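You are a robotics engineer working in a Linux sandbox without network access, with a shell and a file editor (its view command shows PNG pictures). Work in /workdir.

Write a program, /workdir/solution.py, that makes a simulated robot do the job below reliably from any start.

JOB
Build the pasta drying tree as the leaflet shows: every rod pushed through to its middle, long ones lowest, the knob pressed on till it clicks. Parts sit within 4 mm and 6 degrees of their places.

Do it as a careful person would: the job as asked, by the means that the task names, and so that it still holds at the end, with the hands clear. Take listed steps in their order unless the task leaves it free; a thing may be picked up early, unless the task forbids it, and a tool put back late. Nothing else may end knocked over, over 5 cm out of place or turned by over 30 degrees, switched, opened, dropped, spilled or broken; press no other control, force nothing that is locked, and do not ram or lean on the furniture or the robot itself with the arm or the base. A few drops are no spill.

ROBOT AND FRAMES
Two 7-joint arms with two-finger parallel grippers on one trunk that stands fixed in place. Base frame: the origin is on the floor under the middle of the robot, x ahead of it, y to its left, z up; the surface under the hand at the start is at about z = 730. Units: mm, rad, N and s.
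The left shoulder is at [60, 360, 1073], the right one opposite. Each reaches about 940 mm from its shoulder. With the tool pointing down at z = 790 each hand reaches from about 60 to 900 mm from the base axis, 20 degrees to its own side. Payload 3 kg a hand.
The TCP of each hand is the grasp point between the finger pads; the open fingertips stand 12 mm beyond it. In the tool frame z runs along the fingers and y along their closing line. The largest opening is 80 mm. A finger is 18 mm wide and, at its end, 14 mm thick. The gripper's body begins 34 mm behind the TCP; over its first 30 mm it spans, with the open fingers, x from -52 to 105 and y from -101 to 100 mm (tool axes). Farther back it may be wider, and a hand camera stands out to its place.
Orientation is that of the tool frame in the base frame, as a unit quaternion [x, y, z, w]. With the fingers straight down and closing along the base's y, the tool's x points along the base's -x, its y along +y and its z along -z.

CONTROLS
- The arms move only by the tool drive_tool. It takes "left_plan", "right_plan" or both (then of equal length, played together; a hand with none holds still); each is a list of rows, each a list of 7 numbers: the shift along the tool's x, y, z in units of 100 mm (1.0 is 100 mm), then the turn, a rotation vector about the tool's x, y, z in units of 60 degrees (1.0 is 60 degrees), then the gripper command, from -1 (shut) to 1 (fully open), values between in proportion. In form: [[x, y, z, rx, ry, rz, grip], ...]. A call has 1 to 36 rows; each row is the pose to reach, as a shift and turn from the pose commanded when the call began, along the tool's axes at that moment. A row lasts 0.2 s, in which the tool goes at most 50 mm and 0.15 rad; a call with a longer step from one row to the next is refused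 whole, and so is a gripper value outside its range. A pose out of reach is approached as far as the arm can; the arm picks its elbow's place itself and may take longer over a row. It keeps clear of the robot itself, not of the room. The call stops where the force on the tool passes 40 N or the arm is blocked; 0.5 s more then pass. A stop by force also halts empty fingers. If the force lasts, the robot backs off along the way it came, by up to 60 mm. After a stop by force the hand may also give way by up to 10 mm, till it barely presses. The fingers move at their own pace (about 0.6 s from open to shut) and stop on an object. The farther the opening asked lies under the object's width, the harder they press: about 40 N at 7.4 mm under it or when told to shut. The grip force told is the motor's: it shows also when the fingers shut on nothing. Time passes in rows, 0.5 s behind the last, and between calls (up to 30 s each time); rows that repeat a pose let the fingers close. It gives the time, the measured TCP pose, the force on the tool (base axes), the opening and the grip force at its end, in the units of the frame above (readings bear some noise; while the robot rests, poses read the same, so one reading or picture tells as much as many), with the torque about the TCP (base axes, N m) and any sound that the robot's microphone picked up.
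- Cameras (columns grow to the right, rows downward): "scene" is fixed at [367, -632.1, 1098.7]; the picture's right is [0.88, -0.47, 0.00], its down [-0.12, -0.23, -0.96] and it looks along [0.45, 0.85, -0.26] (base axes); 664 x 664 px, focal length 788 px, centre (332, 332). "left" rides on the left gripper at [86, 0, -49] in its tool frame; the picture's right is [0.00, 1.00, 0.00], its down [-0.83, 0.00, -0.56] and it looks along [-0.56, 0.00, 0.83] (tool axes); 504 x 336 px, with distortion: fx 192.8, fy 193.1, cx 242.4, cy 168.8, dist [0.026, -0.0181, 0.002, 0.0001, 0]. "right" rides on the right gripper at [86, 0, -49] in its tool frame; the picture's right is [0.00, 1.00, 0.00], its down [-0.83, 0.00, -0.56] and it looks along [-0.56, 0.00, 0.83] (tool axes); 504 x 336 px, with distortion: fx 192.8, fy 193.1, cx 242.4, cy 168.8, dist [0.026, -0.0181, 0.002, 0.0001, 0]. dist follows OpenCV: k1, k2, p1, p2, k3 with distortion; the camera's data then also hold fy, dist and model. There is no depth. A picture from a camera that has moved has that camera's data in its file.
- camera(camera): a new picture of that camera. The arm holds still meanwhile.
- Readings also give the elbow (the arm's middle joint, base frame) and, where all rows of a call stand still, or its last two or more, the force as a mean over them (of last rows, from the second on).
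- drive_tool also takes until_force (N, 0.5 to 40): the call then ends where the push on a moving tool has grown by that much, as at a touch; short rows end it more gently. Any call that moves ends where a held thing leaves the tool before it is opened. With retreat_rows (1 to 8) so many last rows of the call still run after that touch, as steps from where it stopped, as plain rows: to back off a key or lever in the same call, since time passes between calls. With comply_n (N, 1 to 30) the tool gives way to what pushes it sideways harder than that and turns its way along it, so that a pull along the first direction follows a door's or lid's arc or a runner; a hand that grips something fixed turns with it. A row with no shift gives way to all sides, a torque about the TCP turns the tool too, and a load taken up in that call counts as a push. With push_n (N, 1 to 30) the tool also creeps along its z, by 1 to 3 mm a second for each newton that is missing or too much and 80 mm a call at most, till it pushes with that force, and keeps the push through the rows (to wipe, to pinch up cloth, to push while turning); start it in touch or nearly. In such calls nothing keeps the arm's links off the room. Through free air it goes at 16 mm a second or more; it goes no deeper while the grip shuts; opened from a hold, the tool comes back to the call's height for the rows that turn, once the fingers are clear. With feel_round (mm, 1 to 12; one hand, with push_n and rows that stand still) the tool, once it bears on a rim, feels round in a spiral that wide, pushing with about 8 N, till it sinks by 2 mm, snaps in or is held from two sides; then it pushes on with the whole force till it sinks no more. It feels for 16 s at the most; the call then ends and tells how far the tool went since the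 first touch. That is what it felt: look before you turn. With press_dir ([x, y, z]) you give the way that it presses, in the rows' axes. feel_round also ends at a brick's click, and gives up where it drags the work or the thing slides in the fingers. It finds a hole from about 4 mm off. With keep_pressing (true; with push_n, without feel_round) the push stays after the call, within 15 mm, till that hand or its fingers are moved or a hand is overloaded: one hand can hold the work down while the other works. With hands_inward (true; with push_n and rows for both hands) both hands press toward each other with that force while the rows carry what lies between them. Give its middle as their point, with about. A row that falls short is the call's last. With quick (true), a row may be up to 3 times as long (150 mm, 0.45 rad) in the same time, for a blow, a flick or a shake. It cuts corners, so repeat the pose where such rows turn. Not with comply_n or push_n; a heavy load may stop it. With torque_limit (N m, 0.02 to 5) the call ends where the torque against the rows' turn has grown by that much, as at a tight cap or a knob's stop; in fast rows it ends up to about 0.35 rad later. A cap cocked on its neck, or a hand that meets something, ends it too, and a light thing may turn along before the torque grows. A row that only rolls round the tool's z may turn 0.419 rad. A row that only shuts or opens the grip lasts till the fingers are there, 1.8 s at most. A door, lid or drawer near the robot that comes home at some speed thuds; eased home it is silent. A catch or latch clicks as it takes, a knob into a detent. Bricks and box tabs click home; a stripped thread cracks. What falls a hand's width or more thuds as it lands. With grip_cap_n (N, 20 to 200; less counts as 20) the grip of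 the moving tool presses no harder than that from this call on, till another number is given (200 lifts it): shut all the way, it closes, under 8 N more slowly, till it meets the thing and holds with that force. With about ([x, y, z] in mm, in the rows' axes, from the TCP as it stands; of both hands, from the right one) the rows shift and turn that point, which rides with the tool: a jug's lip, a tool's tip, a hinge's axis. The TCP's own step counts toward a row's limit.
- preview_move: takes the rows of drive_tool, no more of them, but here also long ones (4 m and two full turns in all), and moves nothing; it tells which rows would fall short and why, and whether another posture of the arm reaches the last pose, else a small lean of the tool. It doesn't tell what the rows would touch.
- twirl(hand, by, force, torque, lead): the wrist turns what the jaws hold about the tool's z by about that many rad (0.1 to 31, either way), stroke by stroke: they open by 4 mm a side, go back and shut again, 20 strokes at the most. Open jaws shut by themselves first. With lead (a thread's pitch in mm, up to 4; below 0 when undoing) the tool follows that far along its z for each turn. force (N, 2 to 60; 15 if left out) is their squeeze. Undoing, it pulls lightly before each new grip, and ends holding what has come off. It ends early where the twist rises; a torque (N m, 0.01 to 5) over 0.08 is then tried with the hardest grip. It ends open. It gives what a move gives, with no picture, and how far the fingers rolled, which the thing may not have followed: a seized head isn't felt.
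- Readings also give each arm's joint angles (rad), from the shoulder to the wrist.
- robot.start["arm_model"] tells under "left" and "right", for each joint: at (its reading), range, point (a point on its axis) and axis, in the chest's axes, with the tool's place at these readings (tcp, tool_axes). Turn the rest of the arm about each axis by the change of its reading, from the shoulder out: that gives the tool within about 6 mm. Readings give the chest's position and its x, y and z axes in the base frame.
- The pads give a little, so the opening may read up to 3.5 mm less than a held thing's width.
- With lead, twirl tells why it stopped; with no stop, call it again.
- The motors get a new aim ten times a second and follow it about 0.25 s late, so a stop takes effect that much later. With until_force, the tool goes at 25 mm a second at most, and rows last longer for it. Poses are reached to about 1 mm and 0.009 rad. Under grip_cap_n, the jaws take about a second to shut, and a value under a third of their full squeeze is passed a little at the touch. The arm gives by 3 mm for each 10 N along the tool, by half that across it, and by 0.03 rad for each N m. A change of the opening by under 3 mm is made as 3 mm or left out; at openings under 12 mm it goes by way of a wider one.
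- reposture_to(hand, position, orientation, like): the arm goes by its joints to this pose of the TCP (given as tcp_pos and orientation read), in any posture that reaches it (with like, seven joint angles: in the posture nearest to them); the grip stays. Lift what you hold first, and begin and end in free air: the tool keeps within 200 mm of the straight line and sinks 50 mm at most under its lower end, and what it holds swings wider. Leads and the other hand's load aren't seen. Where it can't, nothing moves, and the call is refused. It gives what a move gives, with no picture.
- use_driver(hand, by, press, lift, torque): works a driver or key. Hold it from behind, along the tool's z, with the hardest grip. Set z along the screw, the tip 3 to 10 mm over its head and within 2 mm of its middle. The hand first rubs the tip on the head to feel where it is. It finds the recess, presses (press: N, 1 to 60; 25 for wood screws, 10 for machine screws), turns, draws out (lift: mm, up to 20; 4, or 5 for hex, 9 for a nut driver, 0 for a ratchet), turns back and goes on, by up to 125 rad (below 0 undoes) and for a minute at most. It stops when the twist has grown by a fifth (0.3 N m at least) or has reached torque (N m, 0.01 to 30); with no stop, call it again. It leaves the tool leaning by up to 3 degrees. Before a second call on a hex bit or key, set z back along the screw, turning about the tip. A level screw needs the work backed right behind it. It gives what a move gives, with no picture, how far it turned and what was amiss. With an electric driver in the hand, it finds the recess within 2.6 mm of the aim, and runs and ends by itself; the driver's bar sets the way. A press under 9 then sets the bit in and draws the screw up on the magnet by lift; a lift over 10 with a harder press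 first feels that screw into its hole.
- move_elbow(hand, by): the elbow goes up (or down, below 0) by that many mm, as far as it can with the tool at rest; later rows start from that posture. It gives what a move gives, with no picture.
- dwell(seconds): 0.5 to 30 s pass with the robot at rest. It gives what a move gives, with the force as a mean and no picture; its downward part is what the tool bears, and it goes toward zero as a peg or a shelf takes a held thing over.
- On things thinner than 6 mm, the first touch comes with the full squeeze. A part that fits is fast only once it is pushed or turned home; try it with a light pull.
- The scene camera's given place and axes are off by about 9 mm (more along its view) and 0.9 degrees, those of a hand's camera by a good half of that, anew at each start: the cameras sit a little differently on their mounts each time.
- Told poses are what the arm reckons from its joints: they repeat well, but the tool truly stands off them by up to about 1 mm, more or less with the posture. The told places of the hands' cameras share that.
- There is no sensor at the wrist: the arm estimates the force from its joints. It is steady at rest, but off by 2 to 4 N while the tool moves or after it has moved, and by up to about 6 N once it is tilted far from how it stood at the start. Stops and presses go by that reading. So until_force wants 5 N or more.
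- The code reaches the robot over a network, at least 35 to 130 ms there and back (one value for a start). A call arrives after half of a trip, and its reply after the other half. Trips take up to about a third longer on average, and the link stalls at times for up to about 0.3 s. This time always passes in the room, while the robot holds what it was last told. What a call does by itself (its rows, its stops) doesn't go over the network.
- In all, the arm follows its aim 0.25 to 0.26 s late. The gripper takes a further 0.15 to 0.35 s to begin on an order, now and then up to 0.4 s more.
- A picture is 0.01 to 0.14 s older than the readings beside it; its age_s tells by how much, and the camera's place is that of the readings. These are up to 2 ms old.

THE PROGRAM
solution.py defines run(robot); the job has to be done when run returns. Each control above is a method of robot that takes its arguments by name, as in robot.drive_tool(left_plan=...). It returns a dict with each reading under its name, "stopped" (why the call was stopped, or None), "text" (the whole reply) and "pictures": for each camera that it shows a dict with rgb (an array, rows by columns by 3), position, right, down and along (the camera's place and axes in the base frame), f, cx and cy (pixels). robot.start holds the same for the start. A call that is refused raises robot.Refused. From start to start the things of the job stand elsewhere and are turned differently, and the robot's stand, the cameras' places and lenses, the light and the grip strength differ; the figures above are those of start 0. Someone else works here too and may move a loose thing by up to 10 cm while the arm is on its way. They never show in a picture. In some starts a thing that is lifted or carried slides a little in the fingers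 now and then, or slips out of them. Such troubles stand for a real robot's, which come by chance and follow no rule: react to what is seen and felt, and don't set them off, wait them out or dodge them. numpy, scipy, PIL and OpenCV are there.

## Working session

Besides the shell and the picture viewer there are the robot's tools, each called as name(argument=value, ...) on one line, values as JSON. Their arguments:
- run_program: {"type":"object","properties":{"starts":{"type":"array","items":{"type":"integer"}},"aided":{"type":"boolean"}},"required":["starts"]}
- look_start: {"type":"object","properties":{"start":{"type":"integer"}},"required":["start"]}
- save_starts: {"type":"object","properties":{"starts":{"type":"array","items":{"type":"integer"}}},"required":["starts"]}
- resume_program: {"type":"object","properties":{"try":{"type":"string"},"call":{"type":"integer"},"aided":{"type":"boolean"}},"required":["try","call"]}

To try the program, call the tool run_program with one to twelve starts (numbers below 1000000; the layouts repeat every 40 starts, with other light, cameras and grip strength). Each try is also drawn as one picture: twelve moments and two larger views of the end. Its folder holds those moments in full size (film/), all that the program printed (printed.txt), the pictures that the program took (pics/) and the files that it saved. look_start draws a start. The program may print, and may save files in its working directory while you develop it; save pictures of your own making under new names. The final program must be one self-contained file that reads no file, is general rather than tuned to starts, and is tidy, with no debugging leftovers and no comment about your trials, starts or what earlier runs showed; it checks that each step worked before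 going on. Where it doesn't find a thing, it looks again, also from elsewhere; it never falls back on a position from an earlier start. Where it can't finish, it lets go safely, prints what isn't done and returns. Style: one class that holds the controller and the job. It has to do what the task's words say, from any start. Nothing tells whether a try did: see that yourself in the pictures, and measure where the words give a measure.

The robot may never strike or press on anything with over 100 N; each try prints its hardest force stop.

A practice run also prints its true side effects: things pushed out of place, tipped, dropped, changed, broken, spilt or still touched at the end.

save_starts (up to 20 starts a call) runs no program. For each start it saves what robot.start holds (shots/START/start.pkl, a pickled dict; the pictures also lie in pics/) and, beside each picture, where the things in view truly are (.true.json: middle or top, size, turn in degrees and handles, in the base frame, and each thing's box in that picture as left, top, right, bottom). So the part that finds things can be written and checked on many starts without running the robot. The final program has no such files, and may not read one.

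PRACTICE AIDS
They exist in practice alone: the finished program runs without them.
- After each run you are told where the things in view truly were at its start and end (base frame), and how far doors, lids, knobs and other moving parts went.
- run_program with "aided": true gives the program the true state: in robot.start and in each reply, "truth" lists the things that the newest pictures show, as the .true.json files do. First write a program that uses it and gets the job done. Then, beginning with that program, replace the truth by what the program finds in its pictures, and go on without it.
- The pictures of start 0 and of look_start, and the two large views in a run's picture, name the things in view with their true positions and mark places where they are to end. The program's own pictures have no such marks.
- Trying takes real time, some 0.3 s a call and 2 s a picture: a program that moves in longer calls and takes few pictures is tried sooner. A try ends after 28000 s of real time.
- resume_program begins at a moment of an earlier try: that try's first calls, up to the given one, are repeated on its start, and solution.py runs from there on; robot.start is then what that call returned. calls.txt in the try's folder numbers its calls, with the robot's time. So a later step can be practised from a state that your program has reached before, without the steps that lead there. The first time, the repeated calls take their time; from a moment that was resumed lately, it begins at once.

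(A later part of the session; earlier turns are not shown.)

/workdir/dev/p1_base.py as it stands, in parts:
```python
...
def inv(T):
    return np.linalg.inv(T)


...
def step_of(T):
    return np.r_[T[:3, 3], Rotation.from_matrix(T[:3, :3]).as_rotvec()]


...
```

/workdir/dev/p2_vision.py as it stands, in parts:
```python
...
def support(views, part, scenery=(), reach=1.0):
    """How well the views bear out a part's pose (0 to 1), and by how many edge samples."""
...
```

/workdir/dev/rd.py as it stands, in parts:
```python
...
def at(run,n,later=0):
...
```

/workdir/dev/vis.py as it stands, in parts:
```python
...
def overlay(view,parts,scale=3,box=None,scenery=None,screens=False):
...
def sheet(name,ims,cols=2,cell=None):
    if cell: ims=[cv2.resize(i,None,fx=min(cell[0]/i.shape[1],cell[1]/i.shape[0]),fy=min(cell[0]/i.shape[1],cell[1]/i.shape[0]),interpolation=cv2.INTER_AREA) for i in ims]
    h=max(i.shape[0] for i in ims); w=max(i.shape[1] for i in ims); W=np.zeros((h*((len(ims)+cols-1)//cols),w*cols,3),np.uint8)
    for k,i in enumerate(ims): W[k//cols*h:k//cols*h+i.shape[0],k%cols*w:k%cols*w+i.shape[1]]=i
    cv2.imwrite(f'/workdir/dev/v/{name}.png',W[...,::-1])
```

run_program(starts=[80,94,82,57,90,67], aided=true)

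```text
start 80: the program ran to its end; ended at 522 s after 490 calls; force stops 0; side effects: none; picture: runs/028_start80/film.png
truly, at the start (base frame, mm): marble foot middle [757.0, 196.0, 757.0], turned -87.0 degrees; drying tree post middle [933.0, 276.0, 746.0], turned 157.0 degrees; long drying rod middle [772.0, -78.0, 759.0], turned 3.0 degrees; long drying rod middle [766.0, 42.0, 759.0], turned 3.0 degrees; medium drying rod middle [777.0, -158.0, 759.0], turned 3.0 degrees; medium drying rod middle [770.0, -38.0, 759.0], turned 3.0 degrees; short drying rod middle [768.0, 2.0, 759.0], turned 3.0 degrees; short drying rod middle [775.0, -118.0, 759.0], turned 3.0 degrees; top knob middle [692.0, 377.0, 757.0], turned 6.0 degrees; black work board middle [758.0, 186.0, 746.0], turned -87.0 degrees
truly, at the end (base frame, mm): marble foot middle [757.0, 196.0, 757.0], turned -87.0 degrees; drying tree post middle [758.0, 196.0, 871.0], turned 93.0 degrees; long drying rod middle [758.0, 196.0, 851.0], turned 93.0 degrees; long drying rod middle [756.0, 196.0, 873.0], turned 3.0 degrees; medium drying rod middle [758.0, 197.0, 895.0], turned 93.0 degrees; medium drying rod middle [757.0, 196.0, 917.0], turned 3.0 degrees; short drying rod middle [757.0, 198.0, 939.0], turned 93.0 degrees; short drying rod middle [758.0, 196.0, 961.0], turned 3.0 degrees; top knob middle [758.0, 196.0, 1003.0], turned 130.0 degrees
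The drying tree is built.

start 94: the program ran to its end; ended at 539 s after 479 calls; force stops 0; side effects: none; picture: runs/028_start94/film.png
truly, at the start (base frame, mm): marble foot middle [785.0, 130.0, 757.0], turned -85.0 degrees; drying tree post middle [891.0, 196.0, 758.0], turned 174.0 degrees; long drying rod middle [808.0, -144.0, 759.0], turned 5.0 degrees; long drying rod middle [798.0, -24.0, 759.0], turned 5.0 degrees; medium drying rod middle [815.0, -223.0, 759.0], turned 5.0 degrees; medium drying rod middle [805.0, -104.0, 759.0], turned 5.0 degrees; short drying rod middle [802.0, -64.0, 759.0], turned 5.0 degrees; short drying rod middle [812.0, -183.0, 759.0], turned 5.0 degrees; top knob middle [680.0, 133.0, 757.0], turned -41.0 degrees; black work board middle [786.0, 121.0, 746.0], turned -85.0 degrees
truly, at the end (base frame, mm): marble foot middle [785.0, 130.0, 757.0], turned -85.0 degrees; drying tree post middle [786.0, 131.0, 871.0], turned 95.0 degrees; long drying rod middle [786.0, 131.0, 873.0], turned 5.0 degrees; long drying rod middle [786.0, 130.0, 851.0], turned 95.0 degrees; medium drying rod middle [786.0, 131.0, 895.0], turned 95.0 degrees; medium drying rod middle [786.0, 131.0, 917.0], turned 5.0 degrees; short drying rod middle [785.0, 132.0, 939.0], turned 95.0 degrees; short drying rod middle [786.0, 131.0, 961.0], turned 5.0 degrees; top knob middle [786.0, 131.0, 1003.0], turned 71.0 degrees
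The drying tree is built.

start 82: the program ran to its end; ended at 1469 s after 636 calls; force stops 0; side effects: none; picture: runs/028_start82/film.png
truly, at the start (base frame, mm): marble foot middle [789.0, 137.0, 757.0], turned -89.0 degrees; drying tree post middle [813.0, 480.0, 758.0], turned -97.0 degrees; long drying rod middle [795.0, -138.0, 759.0], turned 1.0 degrees; long drying rod middle [792.0, -18.0, 759.0], turned 1.0 degrees; medium drying rod middle [796.0, -218.0, 759.0], turned 1.0 degrees; medium drying rod middle [794.0, -98.0, 759.0], turned 1.0 degrees; short drying rod middle [793.0, -58.0, 759.0], turned 1.0 degrees; short drying rod middle [795.0, -178.0, 759.0], turned 1.0 degrees; top knob middle [750.0, 310.0, 757.0], turned -33.0 degrees; black work board middle [789.0, 127.0, 746.0], turned -89.0 degrees
truly, at the end (base frame, mm): marble foot middle [789.0, 137.0, 757.0], turned -89.0 degrees; drying tree post middle [789.0, 138.0, 871.0], turned 91.0 degrees; long drying rod middle [794.0, -138.0, 759.0], turned 1.0 degrees; long drying rod middle [789.0, 138.0, 851.0], turned 91.0 degrees; medium drying rod middle [796.0, -218.0, 759.0], turned 1.0 degrees; medium drying rod middle [794.0, -98.0, 759.0], turned 1.0 degrees; short drying rod middle [793.0, -58.0, 759.0], turned 1.0 degrees; short drying rod middle [795.0, -178.0, 759.0], turned 1.0 degrees; top knob middle [754.0, 312.0, 757.0], turned 38.0 degrees
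Setback: the post or the part for it is not where it should be; looking again.
Setback: the post part is not to be seen; looking again.
Setback: the post part is not to be seen; looking again.
Setback: the post part is not to be seen; looking again.
Setback: the post part is not to be seen; looking again.
Setback: the post part is not to be seen; looking again.
Setback: the post part is not to be seen; looking again.
Setback: the post part is not to be seen; looking again.
Not done: the post into the foot; a green rod into bore 1; a green rod into bore 2; a yellow rod into bore 3; a yellow rod into bore 4; a red rod into bore 5; a red rod into bore 6; the knob onto the post

start 57: the program ran to its end; ended at 775 s after 605 calls; force stops 0; side effects: none; picture: runs/028_start57/film.png
truly, at the start (base frame, mm): marble foot middle [724.0, 63.0, 757.0], turned -91.0 degrees; drying tree post middle [810.0, 178.0, 758.0], turned -178.0 degrees; long drying rod middle [720.0, -212.0, 759.0], turned -1.0 degrees; long drying rod middle [722.0, -92.0, 759.0], turned -1.0 degrees; medium drying rod middle [718.0, -292.0, 759.0], turned -1.0 degrees; medium drying rod middle [720.0, -172.0, 759.0], turned -1.0 degrees; short drying rod middle [721.0, -132.0, 759.0], turned -1.0 degrees; short drying rod middle [719.0, -252.0, 759.0], turned -1.0 degrees; top knob middle [702.0, 232.0, 757.0], turned -35.0 degrees; black work board middle [724.0, 53.0, 746.0], turned -91.0 degrees
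truly, at the end (base frame, mm): marble foot middle [724.0, 63.0, 757.0], turned -91.0 degrees; drying tree post middle [724.0, 63.0, 871.0], turned 89.0 degrees; long drying rod middle [724.0, 63.0, 873.0], turned -1.0 degrees; long drying rod middle [724.0, 62.0, 851.0], turned 89.0 degrees; medium drying rod middle [724.0, 63.0, 917.0], turned -1.0 degrees; medium drying rod middle [724.0, 63.0, 895.0], turned 89.0 degrees; short drying rod middle [724.0, 63.0, 939.0], turned 89.0 degrees; short drying rod middle [724.0, 63.0, 961.0], turned -1.0 degrees; top knob middle [724.0, 63.0, 1003.0], turned 53.0 degrees
Setback: the post or the part for it is not where it should be; looking again.
Setback: there is no clear way for the left arm; looking again.
Setback: the post or the part for it is not where it should be; looking again.
The drying tree is built.

start 90: the program ran to its end; ended at 516 s after 463 calls; force stops 0; side effects: none; picture: runs/028_start90/film.png
truly, at the start (base frame, mm): marble foot middle [787.0, 157.0, 757.0], turned -88.0 degrees; drying tree post middle [900.0, 294.0, 758.0], turned 23.0 degrees; long drying rod middle [796.0, -118.0, 759.0], turned 2.0 degrees; long drying rod middle [792.0, 2.0, 759.0], turned 2.0 degrees; medium drying rod middle [799.0, -198.0, 759.0], turned 2.0 degrees; medium drying rod middle [795.0, -78.0, 759.0], turned 2.0 degrees; short drying rod middle [794.0, -38.0, 759.0], turned 2.0 degrees; short drying rod middle [797.0, -158.0, 759.0], turned 2.0 degrees; top knob middle [686.0, 453.0, 757.0], turned 89.0 degrees; black work board middle [788.0, 147.0, 746.0], turned -88.0 degrees
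truly, at the end (base frame, mm): marble foot middle [787.0, 157.0, 757.0], turned -88.0 degrees; drying tree post middle [788.0, 157.0, 871.0], turned 92.0 degrees; long drying rod middle [788.0, 157.0, 873.0], turned 2.0 degrees; long drying rod middle [788.0, 156.0, 851.0], turned 92.0 degrees; medium drying rod middle [788.0, 157.0, 895.0], turned 92.0 degrees; medium drying rod middle [788.0, 157.0, 917.0], turned 2.0 degrees; short drying rod middle [787.0, 157.0, 961.0], turned 2.0 degrees; short drying rod middle [788.0, 156.0, 939.0], turned 92.0 degrees; top knob middle [788.0, 157.0, 1003.0], turned 107.0 degrees
The drying tree is built.

start 67: the program ran to its end; ended at 728 s after 568 calls; force stops 0; side effects: none; picture: runs/028_start67/film.png
truly, at the start (base frame, mm): marble foot middle [722.0, 38.0, 757.0], turned -93.0 degrees; drying tree post middle [778.0, 288.0, 758.0], turned 69.0 degrees; long drying rod middle [707.0, -236.0, 759.0], turned -3.0 degrees; long drying rod middle [713.0, -117.0, 759.0], turned -3.0 degrees; medium drying rod middle [702.0, -316.0, 759.0], turned -3.0 degrees; medium drying rod middle [709.0, -196.0, 759.0], turned -3.0 degrees; short drying rod middle [711.0, -157.0, 759.0], turned -3.0 degrees; short drying rod middle [704.0, -276.0, 759.0], turned -3.0 degrees; top knob middle [695.0, 223.0, 757.0], turned -5.0 degrees; black work board middle [722.0, 28.0, 746.0], turned -93.0 degrees
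truly, at the end (base frame, mm): marble foot middle [722.0, 38.0, 757.0], turned -93.0 degrees; drying tree post middle [722.0, 38.0, 871.0], turned 87.0 degrees; long drying rod middle [721.0, 38.0, 873.0], turned -3.0 degrees; long drying rod middle [722.0, 38.0, 851.0], turned 86.0 degrees; medium drying rod middle [722.0, 39.0, 895.0], turned 84.0 degrees; medium drying rod middle [721.0, 38.0, 917.0], turned -3.0 degrees; short drying rod middle [723.0, 37.0, 939.0], turned 87.0 degrees; short drying rod middle [722.0, 38.0, 961.0], turned -3.0 degrees; top knob middle [722.0, 38.0, 1003.0], turned 173.0 degrees
Setback: the left arm stopped on its way: stopped (right hand): the held thing left the tool; the commanded pose is now the measured one; looking again.
Setback: the knob part has turned too far in the fingers; looking again.
The drying tree is built.
```

```bash
cd /workdir && head -42 runs/028_start82/log.txt | cut -c1-210; ls runs/028_start82/pics | head -3
```

```text
  78.8  refit#14 red  s=0.35 n=954 moved [-0.2  0.3  0.2] [0.  0.2 0. ]
 130.3  refit#21 post  s=0.33 n=2116 moved [0.2 0.3 0.1] [ 0.  -0.2 -0.6]
 130.3  refit#21 red  s=0.35 n=1034 moved [-0.   0.1 -0.1] [-0.1  0.2 -0. ]
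 130.3  refit#21 knob  s=0.21 n=380 moved [ 0.7 -0.   0.4] [-0.9  0.2 -0. ]
 130.3 SURVEY 72s [('foot', 789, 137, 772), ('leaflet', 1032, 167, 730), ('post', 813, 480, 759), ('green', 792, -18, 760), ('green', 795, -138, 760), ('yellow', 794, -98, 760), ('yellow', 796, -219, 759), ('re
 130.3 DO the post into the foot
 130.3 plan post left at132 tilt15 cam+1 lean2 op50 c2.2 1s at [780.1 484.4 765.4]
 156.9  refit#22 post  s=0.32 n=535 moved [ 0.1  1.2 -0.2] [-0.1  0.   0.3]
 159.8  refit#23 post  s=0.32 n=521 moved [-0.  -0.2 -0.2] [-0.  -0.   0.4]
 164.2  took w 31.9 err [0.8 0.8 0.3]
 165.8  refit#24 post held s=0.30 n=402 moved [-0.   0.3 -0.3] [-0.2  0.1 -0. ]
 165.8  route 1s [[911, 468, 813], [889, 135, 821], [821, 121, 825], [789, 137, 824]]
 180.3  watch 1s cam [786.3 -97.6 878.2] holder z [ 1.   0.  -0.3]
 180.3  refit#25 post held s=0.57 n=253 moved [-0.1  0.1 -0.1] [ 0.  0. -0.]
 180.3  meas#25 out=51.2 tip [0.4 0.8] ang=0.35 s 0.60/152 0.47/101 0.00/0 0.31/19 0.46/193 0.25/90 base [788.5 136.5 772.2] F [-0.5  1.2  2.3]
 184.1  meas#26 out=29.9 tip [-0.1  0.6] ang=0.17 s 0.62/152 0.49/110 0.00/0 0.09/9 0.44/181 0.25/88 base [788.5 135.9 772.3] F [-0.4  0.8  2.1]
 186.1  meas#27 out=16.2 tip [0.  1.1] ang=0.20 s 0.63/143 0.44/105 0.00/0 0.01/2 0.42/177 0.25/88 base [788.5 135.8 772.4] F [-0.1  0.5  2.4]
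 188.2  meas#28 out=-0.1 tip [0.  1.3] ang=0.20 s 0.63/143 0.48/88 0.00/0 0.00/0 0.43/167 0.25/88 base [788.5 135.5 772.4] F [-1.3  0.8  6.2]
 192.6  meas#29 out=-0.1 tip [ 0.  -0.3] ang=0.31 s 0.53/195 0.43/107 0.00/0 0.68/74 0.43/167 0.26/92 base [788.5 136.8 772.5] F 
 192.6 DO a green rod into bore 1
 192.6 plan green right at81 tilt15 cam+1 lean0 op28 c1.0 0s at [711.2 -19.8 762.3]
 192.6 plan green right at81 tilt15 cam+1 lean0 op28 c1.2 0s at [ 713.8 -139.9  762.9]
 207.2  refit#30 green  s=0.28 n=328 moved [-0.4 -0.4 -1. ] [-0.1  0.1 -0. ]
 210.0  refit#31 green  s=0.27 n=291 moved [ 0.1 -0.  -0.4] [-0.1 -0.   0. ]
 214.3  took w 8.9 err [ 1.1 -0.1  0.1]
 215.9  refit#32 green held s=0.25 n=200 moved [0.5 0.3 0.3] [-0.1  0.4 -0. ]
 215.9  route 0s [[794, -19, 814], [839, -40, 854], [792, -38, 852]]
 227.3  watch 1s cam [616.2 157.2 920.6] holder z [ 0.5  0.3 -0.8]
 227.3  refit#33 green held s=0.42 n=201 moved [-0.6  0.3 -0.2] [-0.   0.7 -0. ]
 227.3  meas#33 out=175.4 tip [-1.3 -1.4] ang=0.38 s 0.42/112 0.42/90 0.00/0 0.39/72 0.49/26 0.00/0 base [788.7 137.1 852.4] F [ 2.1 -1.2 -0.9]
 231.2  meas#34 out=152.1 tip [-1.2  0.7] ang=0.38 s 0.43/111 0.40/90 0.00/0 0.38/72 0.48/23 0.00/0 base [788.9 138.  852.4] F [ 0.8 -1.2  0.7]
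 232.6  meas#35 out=152.4 tip [0.9 0.6] ang=0.32 s 0.41/111 0.39/89 0.00/0 0.38/72 0.49/21 0.00/0 base [788.9 138.2 852.4] F [ 0.9 -1.   0.5]
 234.4  meas#36 out=139.1 tip [0.6 0.4] ang=1.06 s 0.38/97 0.42/84 0.00/0 0.42/71 0.49/20 0.00/0 base [788.1 139.9 852.4] F [ 2.6 -1.5  0.7]
 237.6  meas#37 out=88.2 tip [-0.5 -0.6] ang=0.12 s 0.41/84 0.44/78 0.00/0 0.38/72 0.39/12 0.00/0 base [788.5 138.7 852.4] F [ 1.  -1.7  0.6]
 240.9  meas#38 out=37.7 tip [1.1 0.2] ang=0.44 s 0.46/69 0.48/72 0.00/0 0.36/72 0.40/9 0.00/0 base [788.4 138.3 852.3] F [ 0.6 -1.9 -0.1]
 243.8  meas#39 out=0.5 tip [ 0.6 -0.2] ang=0.41 s 0.49/64 0.50/65 0.00/0 0.37/72 0.46/13 0.04/5 base [788.4 138.1 852.4] F [1.2 0.4 1.9]
 247.7  meas#40 out=-0.6 tip [-0.7 -0.5] ang=0.13 s 0.50/117 0.48/78 0.11/59 0.35/72 0.41/82 0.07/60 base [788.7 137.7 852.3] F 
 247.7 DO a green rod into bore 2
 247.7 plan green right at81 tilt15 cam+1 lean0 op28 c1.2 0s at [ 713.8 -139.9  762.9]
 252.3  refit#41 green  s=0.29 n=316 moved [-0.3 -0.1 -0.6] [-0.1  0.2 -0. ]
 255.3  refit#42 green  s=0.30 n=273 moved [-0.2  0.1  0.2] [0.1 0.  0. ]
 259.5  took w 8.9 err [ 0.6 -0.4 -0.5]
000_left.json
000_left.png
000_right.json
```

View /workdir/runs/028_start82/film.png

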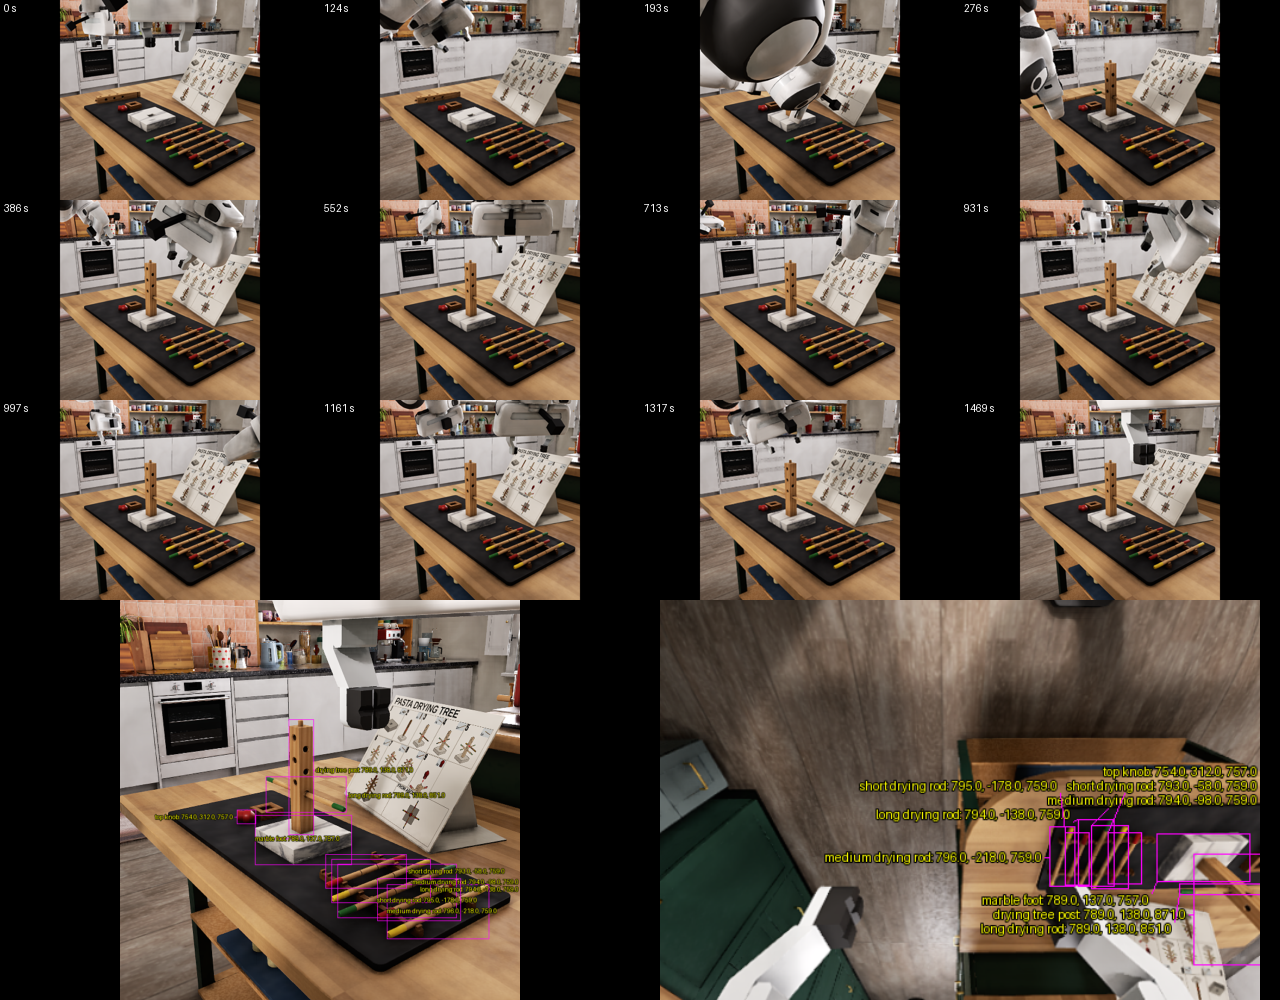

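```bash
cd /workdir/dev && sed -n 43,54p ../runs/028_start82/log.txt | cut -c1-200; cat > t25.py <<'E'
from rd import *
run=sys.argv[1]; ims=[]
for n,later in ((0,0),(7,1),(21,1)):
    s,V=at(run,n,8 if n==0 else later); v=[v for v in V if v.chain[-1] is s.cameras['scene']][0]
    print(step_of(inv(s.cameras['scene'].told)@s.cameras['scene'].pose)*[1,1,1,57,57,57],s.cameras['scene'].gain,[(p.kind,'%.2f/%d'%support([v],p,s.parts)) for p in s.parts])
    ims.append(overlay(v,s.parts,2,scenery=s.parts)[500:1250])
sheet('m',ims[1:],1)
E
python3 t25.py 028_start82
```

```text
 261.2  refit#43 green held s=0.28 n=216 moved [0.1 0.4 0.3] [-0.1  0.3 -0. ]
 268.5  route 0s [[795, -139, 814], [680, 36, 797], [618, 57, 820], [615, 134, 874]]
 278.4  watch 1s cam [762.3 297.6 978.9] holder z [ 0.3  0.5 -0.8]
 278.4  refit#44 green held s=0.31 n=202 moved [ 0.9 -0.   1.2] [-0.  -0.1  0. ]
 278.4  refit#44 green held s=0.32 n=205 moved [ 1.4 -0.   0.5] [-0.  -0.5  0. ]
 278.4 SETBACK the post or the part for it is not where it should be ['do', 'enter', 'align', 'measure']
 288.5 LAY DOWN
 288.5  route 0s [[614, 134, 875], [607, 128, 886], [643, 24, 802], [696, -10, 789], [794, -138, 816]]
 341.6  refit#51 post  s=0.29 n=584 moved [ 0.7  2.9 -0.4] [ 1.1 -0.2  1.3]
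 341.6  refit#51 yellow  s=0.30 n=465 moved [-3.  -1.8  0.1] [-0.3  1.  -0. ]
 341.6  refit#51 red  s=0.32 n=507 moved [-2.1 -0.   0.1] [-0.2 -0.3  0. ]
 341.6  refit#51 red  s=0.33 n=444 moved [ 0.2 -0.6  0.1] [-0.   0.2 -0. ]
[ 14.75  14.33 -27.77   1.03   0.96  -0.41] [0.96 1.02 1.02] [('board', '0.38/174'), ('foot', '0.32/262'), ('leaflet', '0.10/126'), ('green', '0.03/136'), ('green', '0.11/139'), ('yellow', '0.11/122'), ('red', '0.11/106')]
[ 14.75  14.33 -27.77   1.03   0.96  -0.41] [0.96 1.02 1.02] [('board', '0.38/174'), ('foot', '0.32/262'), ('leaflet', '0.05/93'), ('green', '0.03/136'), ('green', '0.11/139'), ('yellow', '0.10/122'), ('red', '0.11/106')]
[ 11.19  13.41 -26.59   0.97   1.17  -0.44] [0.96 1.02 1.02] [('board', '0.39/149'), ('foot', '0.32/262'), ('leaflet', '0.10/126'), ('post', '0.14/266'), ('green', '0.03/136'), ('green', '0.10/139'), ('yellow', '0.10/122'), ('yellow', '0.08/126'), ('red', '0.12/106'), ('red', '0.09/109')]
```

View /workdir/dev/v/m.png

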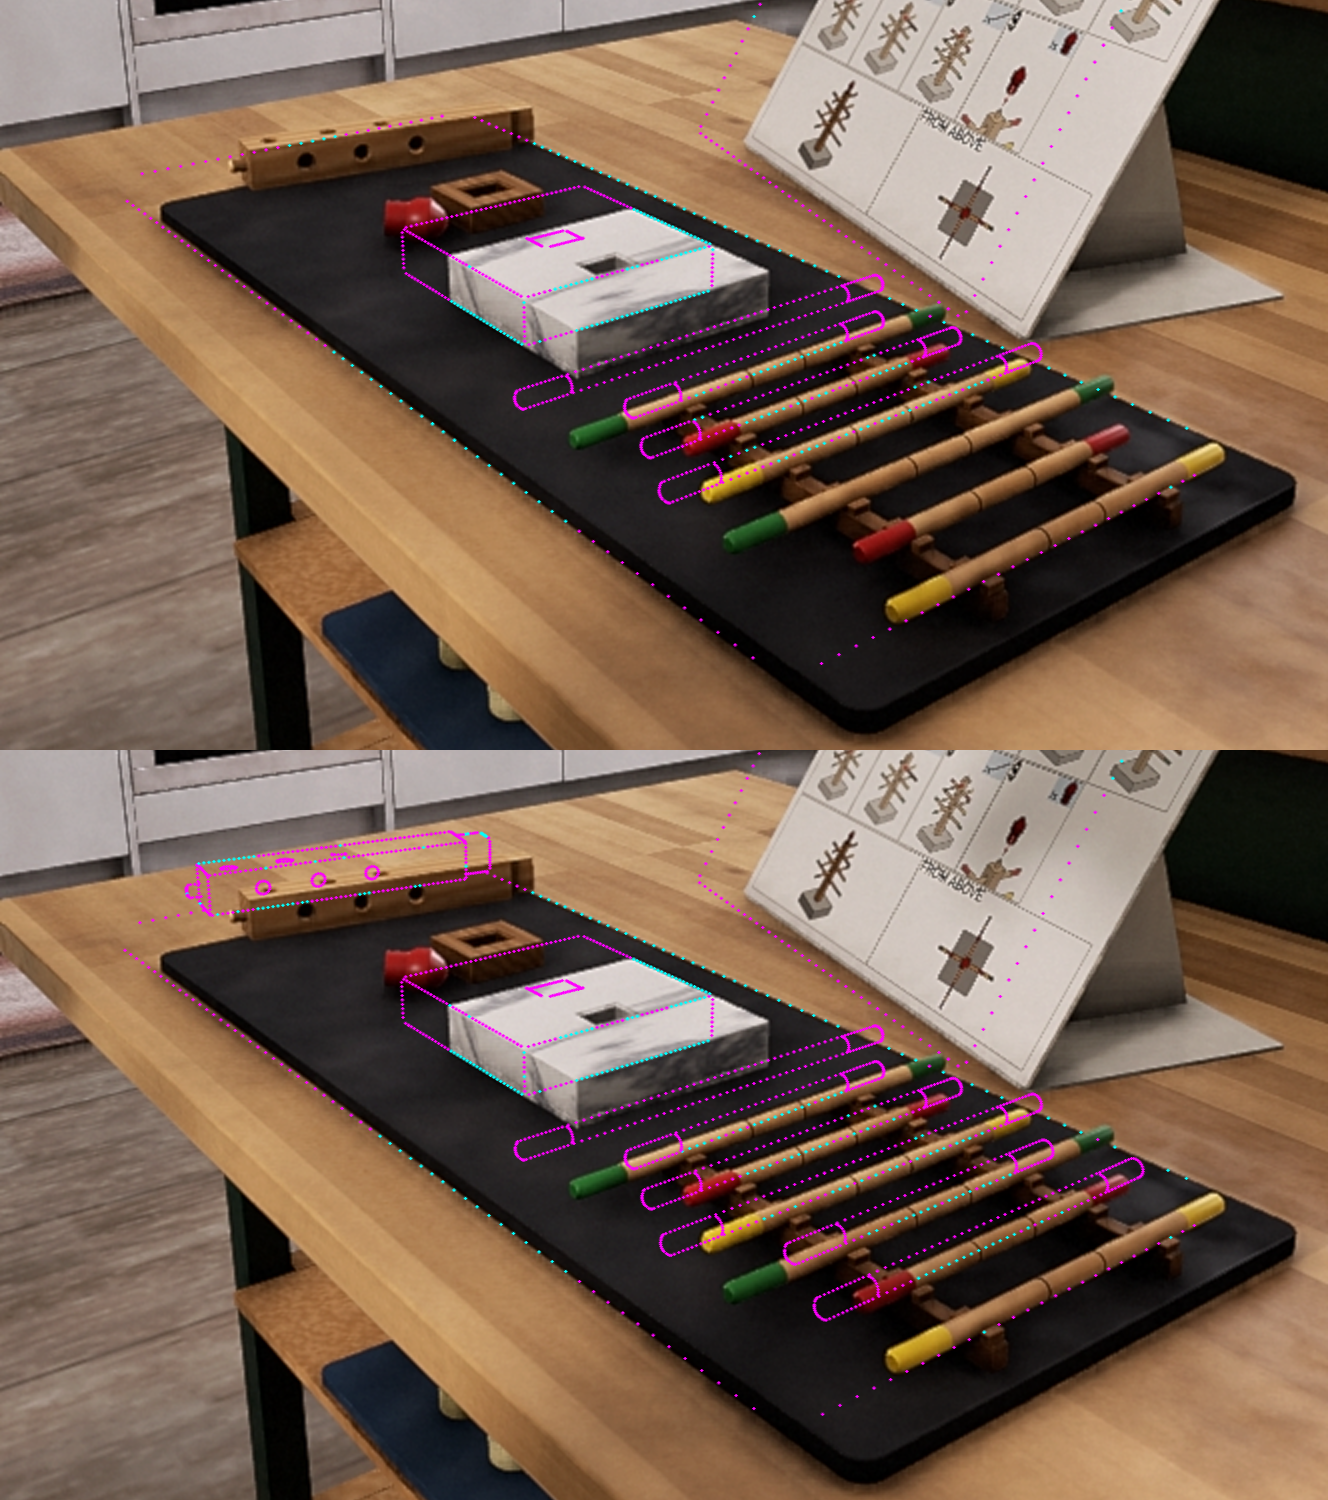

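```bash
cd /workdir && ls && ls runs | tail -20 && wc -l dev/p*.py && cat dev/p4_look.py
```

```text
__pycache__
dev
pics
runs
shots
solution.py
start0
019_start76
020_start76
021_start76
022_start76
023_start43
023_start44
023_start54
024_start40
024_start43
024_start54
025_start40
025_start54
026_start40
027_start40
028_start57
028_start67
028_start80
028_start82
028_start90
028_start94
  411 dev/p1_base.py
  508 dev/p2_vision.py
  258 dev/p3_motion.py
  146 dev/p4_look.py
   80 dev/p5_plan.py
  286 dev/p6_job.py
   33 dev/probe.py
 1722 total

    # ------------------------------------------------------------ looking

    def views_of(self, pictures):
        stands = {"scene": SimpleNamespace(pose=np.eye(4), told=np.eye(4))}
        for side, arm in self.arms.items():
            tool = told_pose(pictures[side]) @ inv(MOUNT) if side in pictures else arm.tool
            stands[side] = SimpleNamespace(pose=tool, told=tool)
        views = []
        for name, picture in pictures.items():
            screens = []
            for side, arm in self.arms.items():
                screens += finger_blocks(stands[side].pose, arm.width)
                if side != name:
                    palm, _, *rest = arm_blocks(arm, arm.q)
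                    screens += [palm] + [(T, half, 0.75 * radius) for T, half, radius in rest]
            views.append(make_view(picture, [stands[name], self.cameras[name]], stands, screens))
        return views

    def look(self, *names):
        return self.views_of({name: self.robot.camera(camera=name)["pictures"][name] for name in names})

    def overview(self, middle, scatter):
        """Pictures of the whole board from high up, taken from places that are scattered by so much."""
        self.keep_out = [block(pose((middle[0], middle[1], TABLE_Z)), (150, 0, 132), (330, 520, 132))]
        views = []
        try:
            for arm in self.arms.values():
                side, been = np.sign(arm.shoulder[1]), [arm.aim]
                for place, wish in (((20, 120), (0.2, 0.4)), ((60, 150), (0, 0)), ((20, 170), (0.25, -0.6))):
                    target = np.r_[middle[:2] + np.multiply(place, (1, side)) + self.random.uniform(-scatter, scatter, 2), BOARD_Z + 15]
                    other = self.other(arm)
                    try:
                        self.take_viewpoint(arm, [(target, arm_blocks(other, other.q))], [(wish[0], wish[1] * side, -1)], range(35, 86, 10), 340, unlike=been)
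                    except Setback:
                        if self.reply["stopped"]:
                            raise
                        continue
                    been.append(arm.aim)
                    views += self.look(arm.side)
        finally:
            self.keep_out = []
        return views + self.look("scene")

    def calibrate(self, views, parts, reaches):
        """Finds where the cameras really sit, together with the places of these resting parts."""
        free = [(part, FLAT if part.kind in ("foot", "board") else FREE) for part in parts]
        free += [(camera, (6, 6, 6, 0.012, 0.012, 0.012)) for camera in self.cameras.values()]
        if reaches[0] < 5:
            free += [(view.chain[0], STAND) for view in views if view.chain[0] is not view.stands["scene"]]
        fit(views, parts, free, self.parts or parts, reaches)

    def find_ground(self, views):
        """The board, the foot and the leaflet as the views show them; the first time the cameras are set by them."""
        board, foot = find_board(views), find_foot(views)
        if board is None or foot is None:
            return []
        if self.parts:
            standing = [part for part in self.parts if part.kind in KIT]
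            fit(views, [board, foot], [(board, FLAT), (foot, FLAT)], [foot, *standing], (10, 8, 6, 4, 3, 2, 1.5))
            before = self.find("foot").pose
            foot.pose = min((foot.pose @ turn(Z, k * np.pi / 2) for k in range(4)), key=lambda T: apart(T, before)[1])
        else:
            self.calibrate(views, [foot, board], (12, 10, 8, 6, 4, 3, 2))
            neutral = apply(foot.pose, np.r_[ring(20) * 35, ring(20) * 55, ring(40) * 125 - FOOT_HEIGHT * Z])
            for camera in self.cameras.values():
                balance_white([view for view in views if view.chain[-1] is camera], neutral)
            self.calibrate(views, [foot, board], (2, 1.5))
            foot.pose = max((foot.pose, foot.pose @ turn(Z, np.pi / 2)), key=lambda T: support(views, new_part("foot", T))[0])
        leaflet = find_leaflet(views) or next((part for part in self.parts if part.kind == "leaflet"), None)
        return [board, foot] + ([leaflet] if leaflet else [])

    def survey(self, attempt):
        """Looks the table over and finds every part anew; while one is missing, it looks again from elsewhere."""
        first = not self.parts
        if first:
            views = self.views_of(self.robot.start["pictures"])
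            rough = find_foot(views) or find_board(views)
            middle = rough.pose[:3, 3] if rough else np.array((750.0, 0, 0))
        else:
            views, middle = [], self.find("board").pose[:3, 3]
            for arm in sorted(self.arms.values(), key=lambda arm: arm.held is not None):
                self.park(arm)
        for scatter in (min(20 * attempt, 60), 100, 180):
            views = views[-7:] + self.overview(middle, scatter)
            found = self.find_ground(views)
            if not found:
                continue
            self.near_edge = found[0].pose[0, 3] - BOARD_HALF[0]
            known = [part for part in self.parts if part.kind in KIT]
            kept = [part for part in known if part.hand or refit(views, part, FREE, found + known, other_poses(part)) > FOUND[part.kind]]
            for kind, count in KIT.items():
                for part in kept:
                    if part.kind == kind and not any(other.kind == kind and same_place(part, other) for other in found):
                        found.append(part)
                missing = count - sum(part.kind == kind for part in found)
                if missing:
                    found += find_parts(views, kind, found)[:missing]
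            self.parts = found
            if first:
                self.calibrate(views, [part for part in found if part.kind not in ("leaflet", "knob")], (2, 1.5))
            if sum(part.kind in KIT for part in found) == len(STEPS):
                return
        if not self.parts:
            raise Setback("the board and the foot are not to be seen")

    def watch(self, step, arm, anew=False):
        """Sets the free hand's camera to see from the side how the held part meets its place; anew, from elsewhere."""
        other, base = self.other(arm), self.find(step.base)
        now, place = self.place_of(arm.held), base.pose @ step.place
        way = place[:3, 3] - now[:3, 3]
        target = place[:3, 3] - (POST_HALF + 10) * unit(way) * (step.kind in ROD_LENGTH) + 10 * Z * (step.kind not in ROD_LENGTH)
        across = unit(np.cross(Z, way) if step.kind in ROD_LENGTH else arm.aim[:3, 1] * (1, 1, 0))
        across *= np.sign(across @ (target - other.shoulder))
        end = shifted(arm.aim, way)
        path = self.sweep(arm, arm.q, [end, end @ pose(-HOVER * Z)])
        reserved = part_blocks(step.kind, shifted(now, way)) + [shape for q in ([] if path is None else path) for shape in arm_blocks(arm, q)]
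        leaflet = [shape for part in self.parts if part.kind == "leaflet" for shape in part_blocks(part.kind, part.pose)]
        palm, _, *links = arm_blocks(arm, arm.q)
        sights = [(target, [palm, *links, *leaflet])]
        if step.kind in ROD_LENGTH and path is not None:
            outward = np.sign(place[:3, 2] @ (place - arm.aim)[:3, 3]) * place[:3, 2]
            sights.append((place[:3, 3] + 50 * outward, arm_blocks(arm, self.sweep(arm, arm.q, [end])[-1])))
        slopes = (0, 8, 16) if step.kind == "knob" else range(22, 73, 10)
        wishes = [across]
        if anew:
            last = unit((target - apply(other.aim, MOUNT[:3, 3])) * (1, 1, 0))
            wishes = [apply(turn(Z, side * (0.7 if step.kind in ROD_LENGTH else 1.4)), last) for side in (1, -1)]
        self.take_viewpoint(other, sights, wishes - np.tan(slopes[0] * DEG) * Z, slopes, 160, reserved)

    def measure(self, step, part, search=False, earlier=()):
        """Looks with all cameras at a part and at what takes it. Gives the part's pose in the base frame."""
        views = [*self.look(*CAMERAS), *earlier]
        bases = [self.find(kind) for kind in ("foot", "post") if kind in ("foot", step.base)]
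        square = min(bases[0].pose @ symmetries("post"), key=lambda T: apart(T, bases[-1].pose)[1])
        bases[-1].pose = pose(bases[-1].pose[:3, 3], square[:3, :3])
        free = [(base, STANDING[base.kind]) for base in bases] + [(stand, STAND) for view in views[:1] + list(earlier) for stand in view.stands.values()]
        before = part.pose
        for thorough in (search, True):
            if thorough:
                part.pose = before
                refit(views, part, FREE, self.parts, other_poses(part))
            fit(views, [part, *bases], [loosened(part), *free], self.parts)
            if all(support(views, thing, self.parts)[0] > SEEN[thing.kind] for thing in (part, bases[-1])):
                return end_of(chain_of(part, views[0]))
        raise Setback(f"the {step.base} or the part for it is not where it should be")
```

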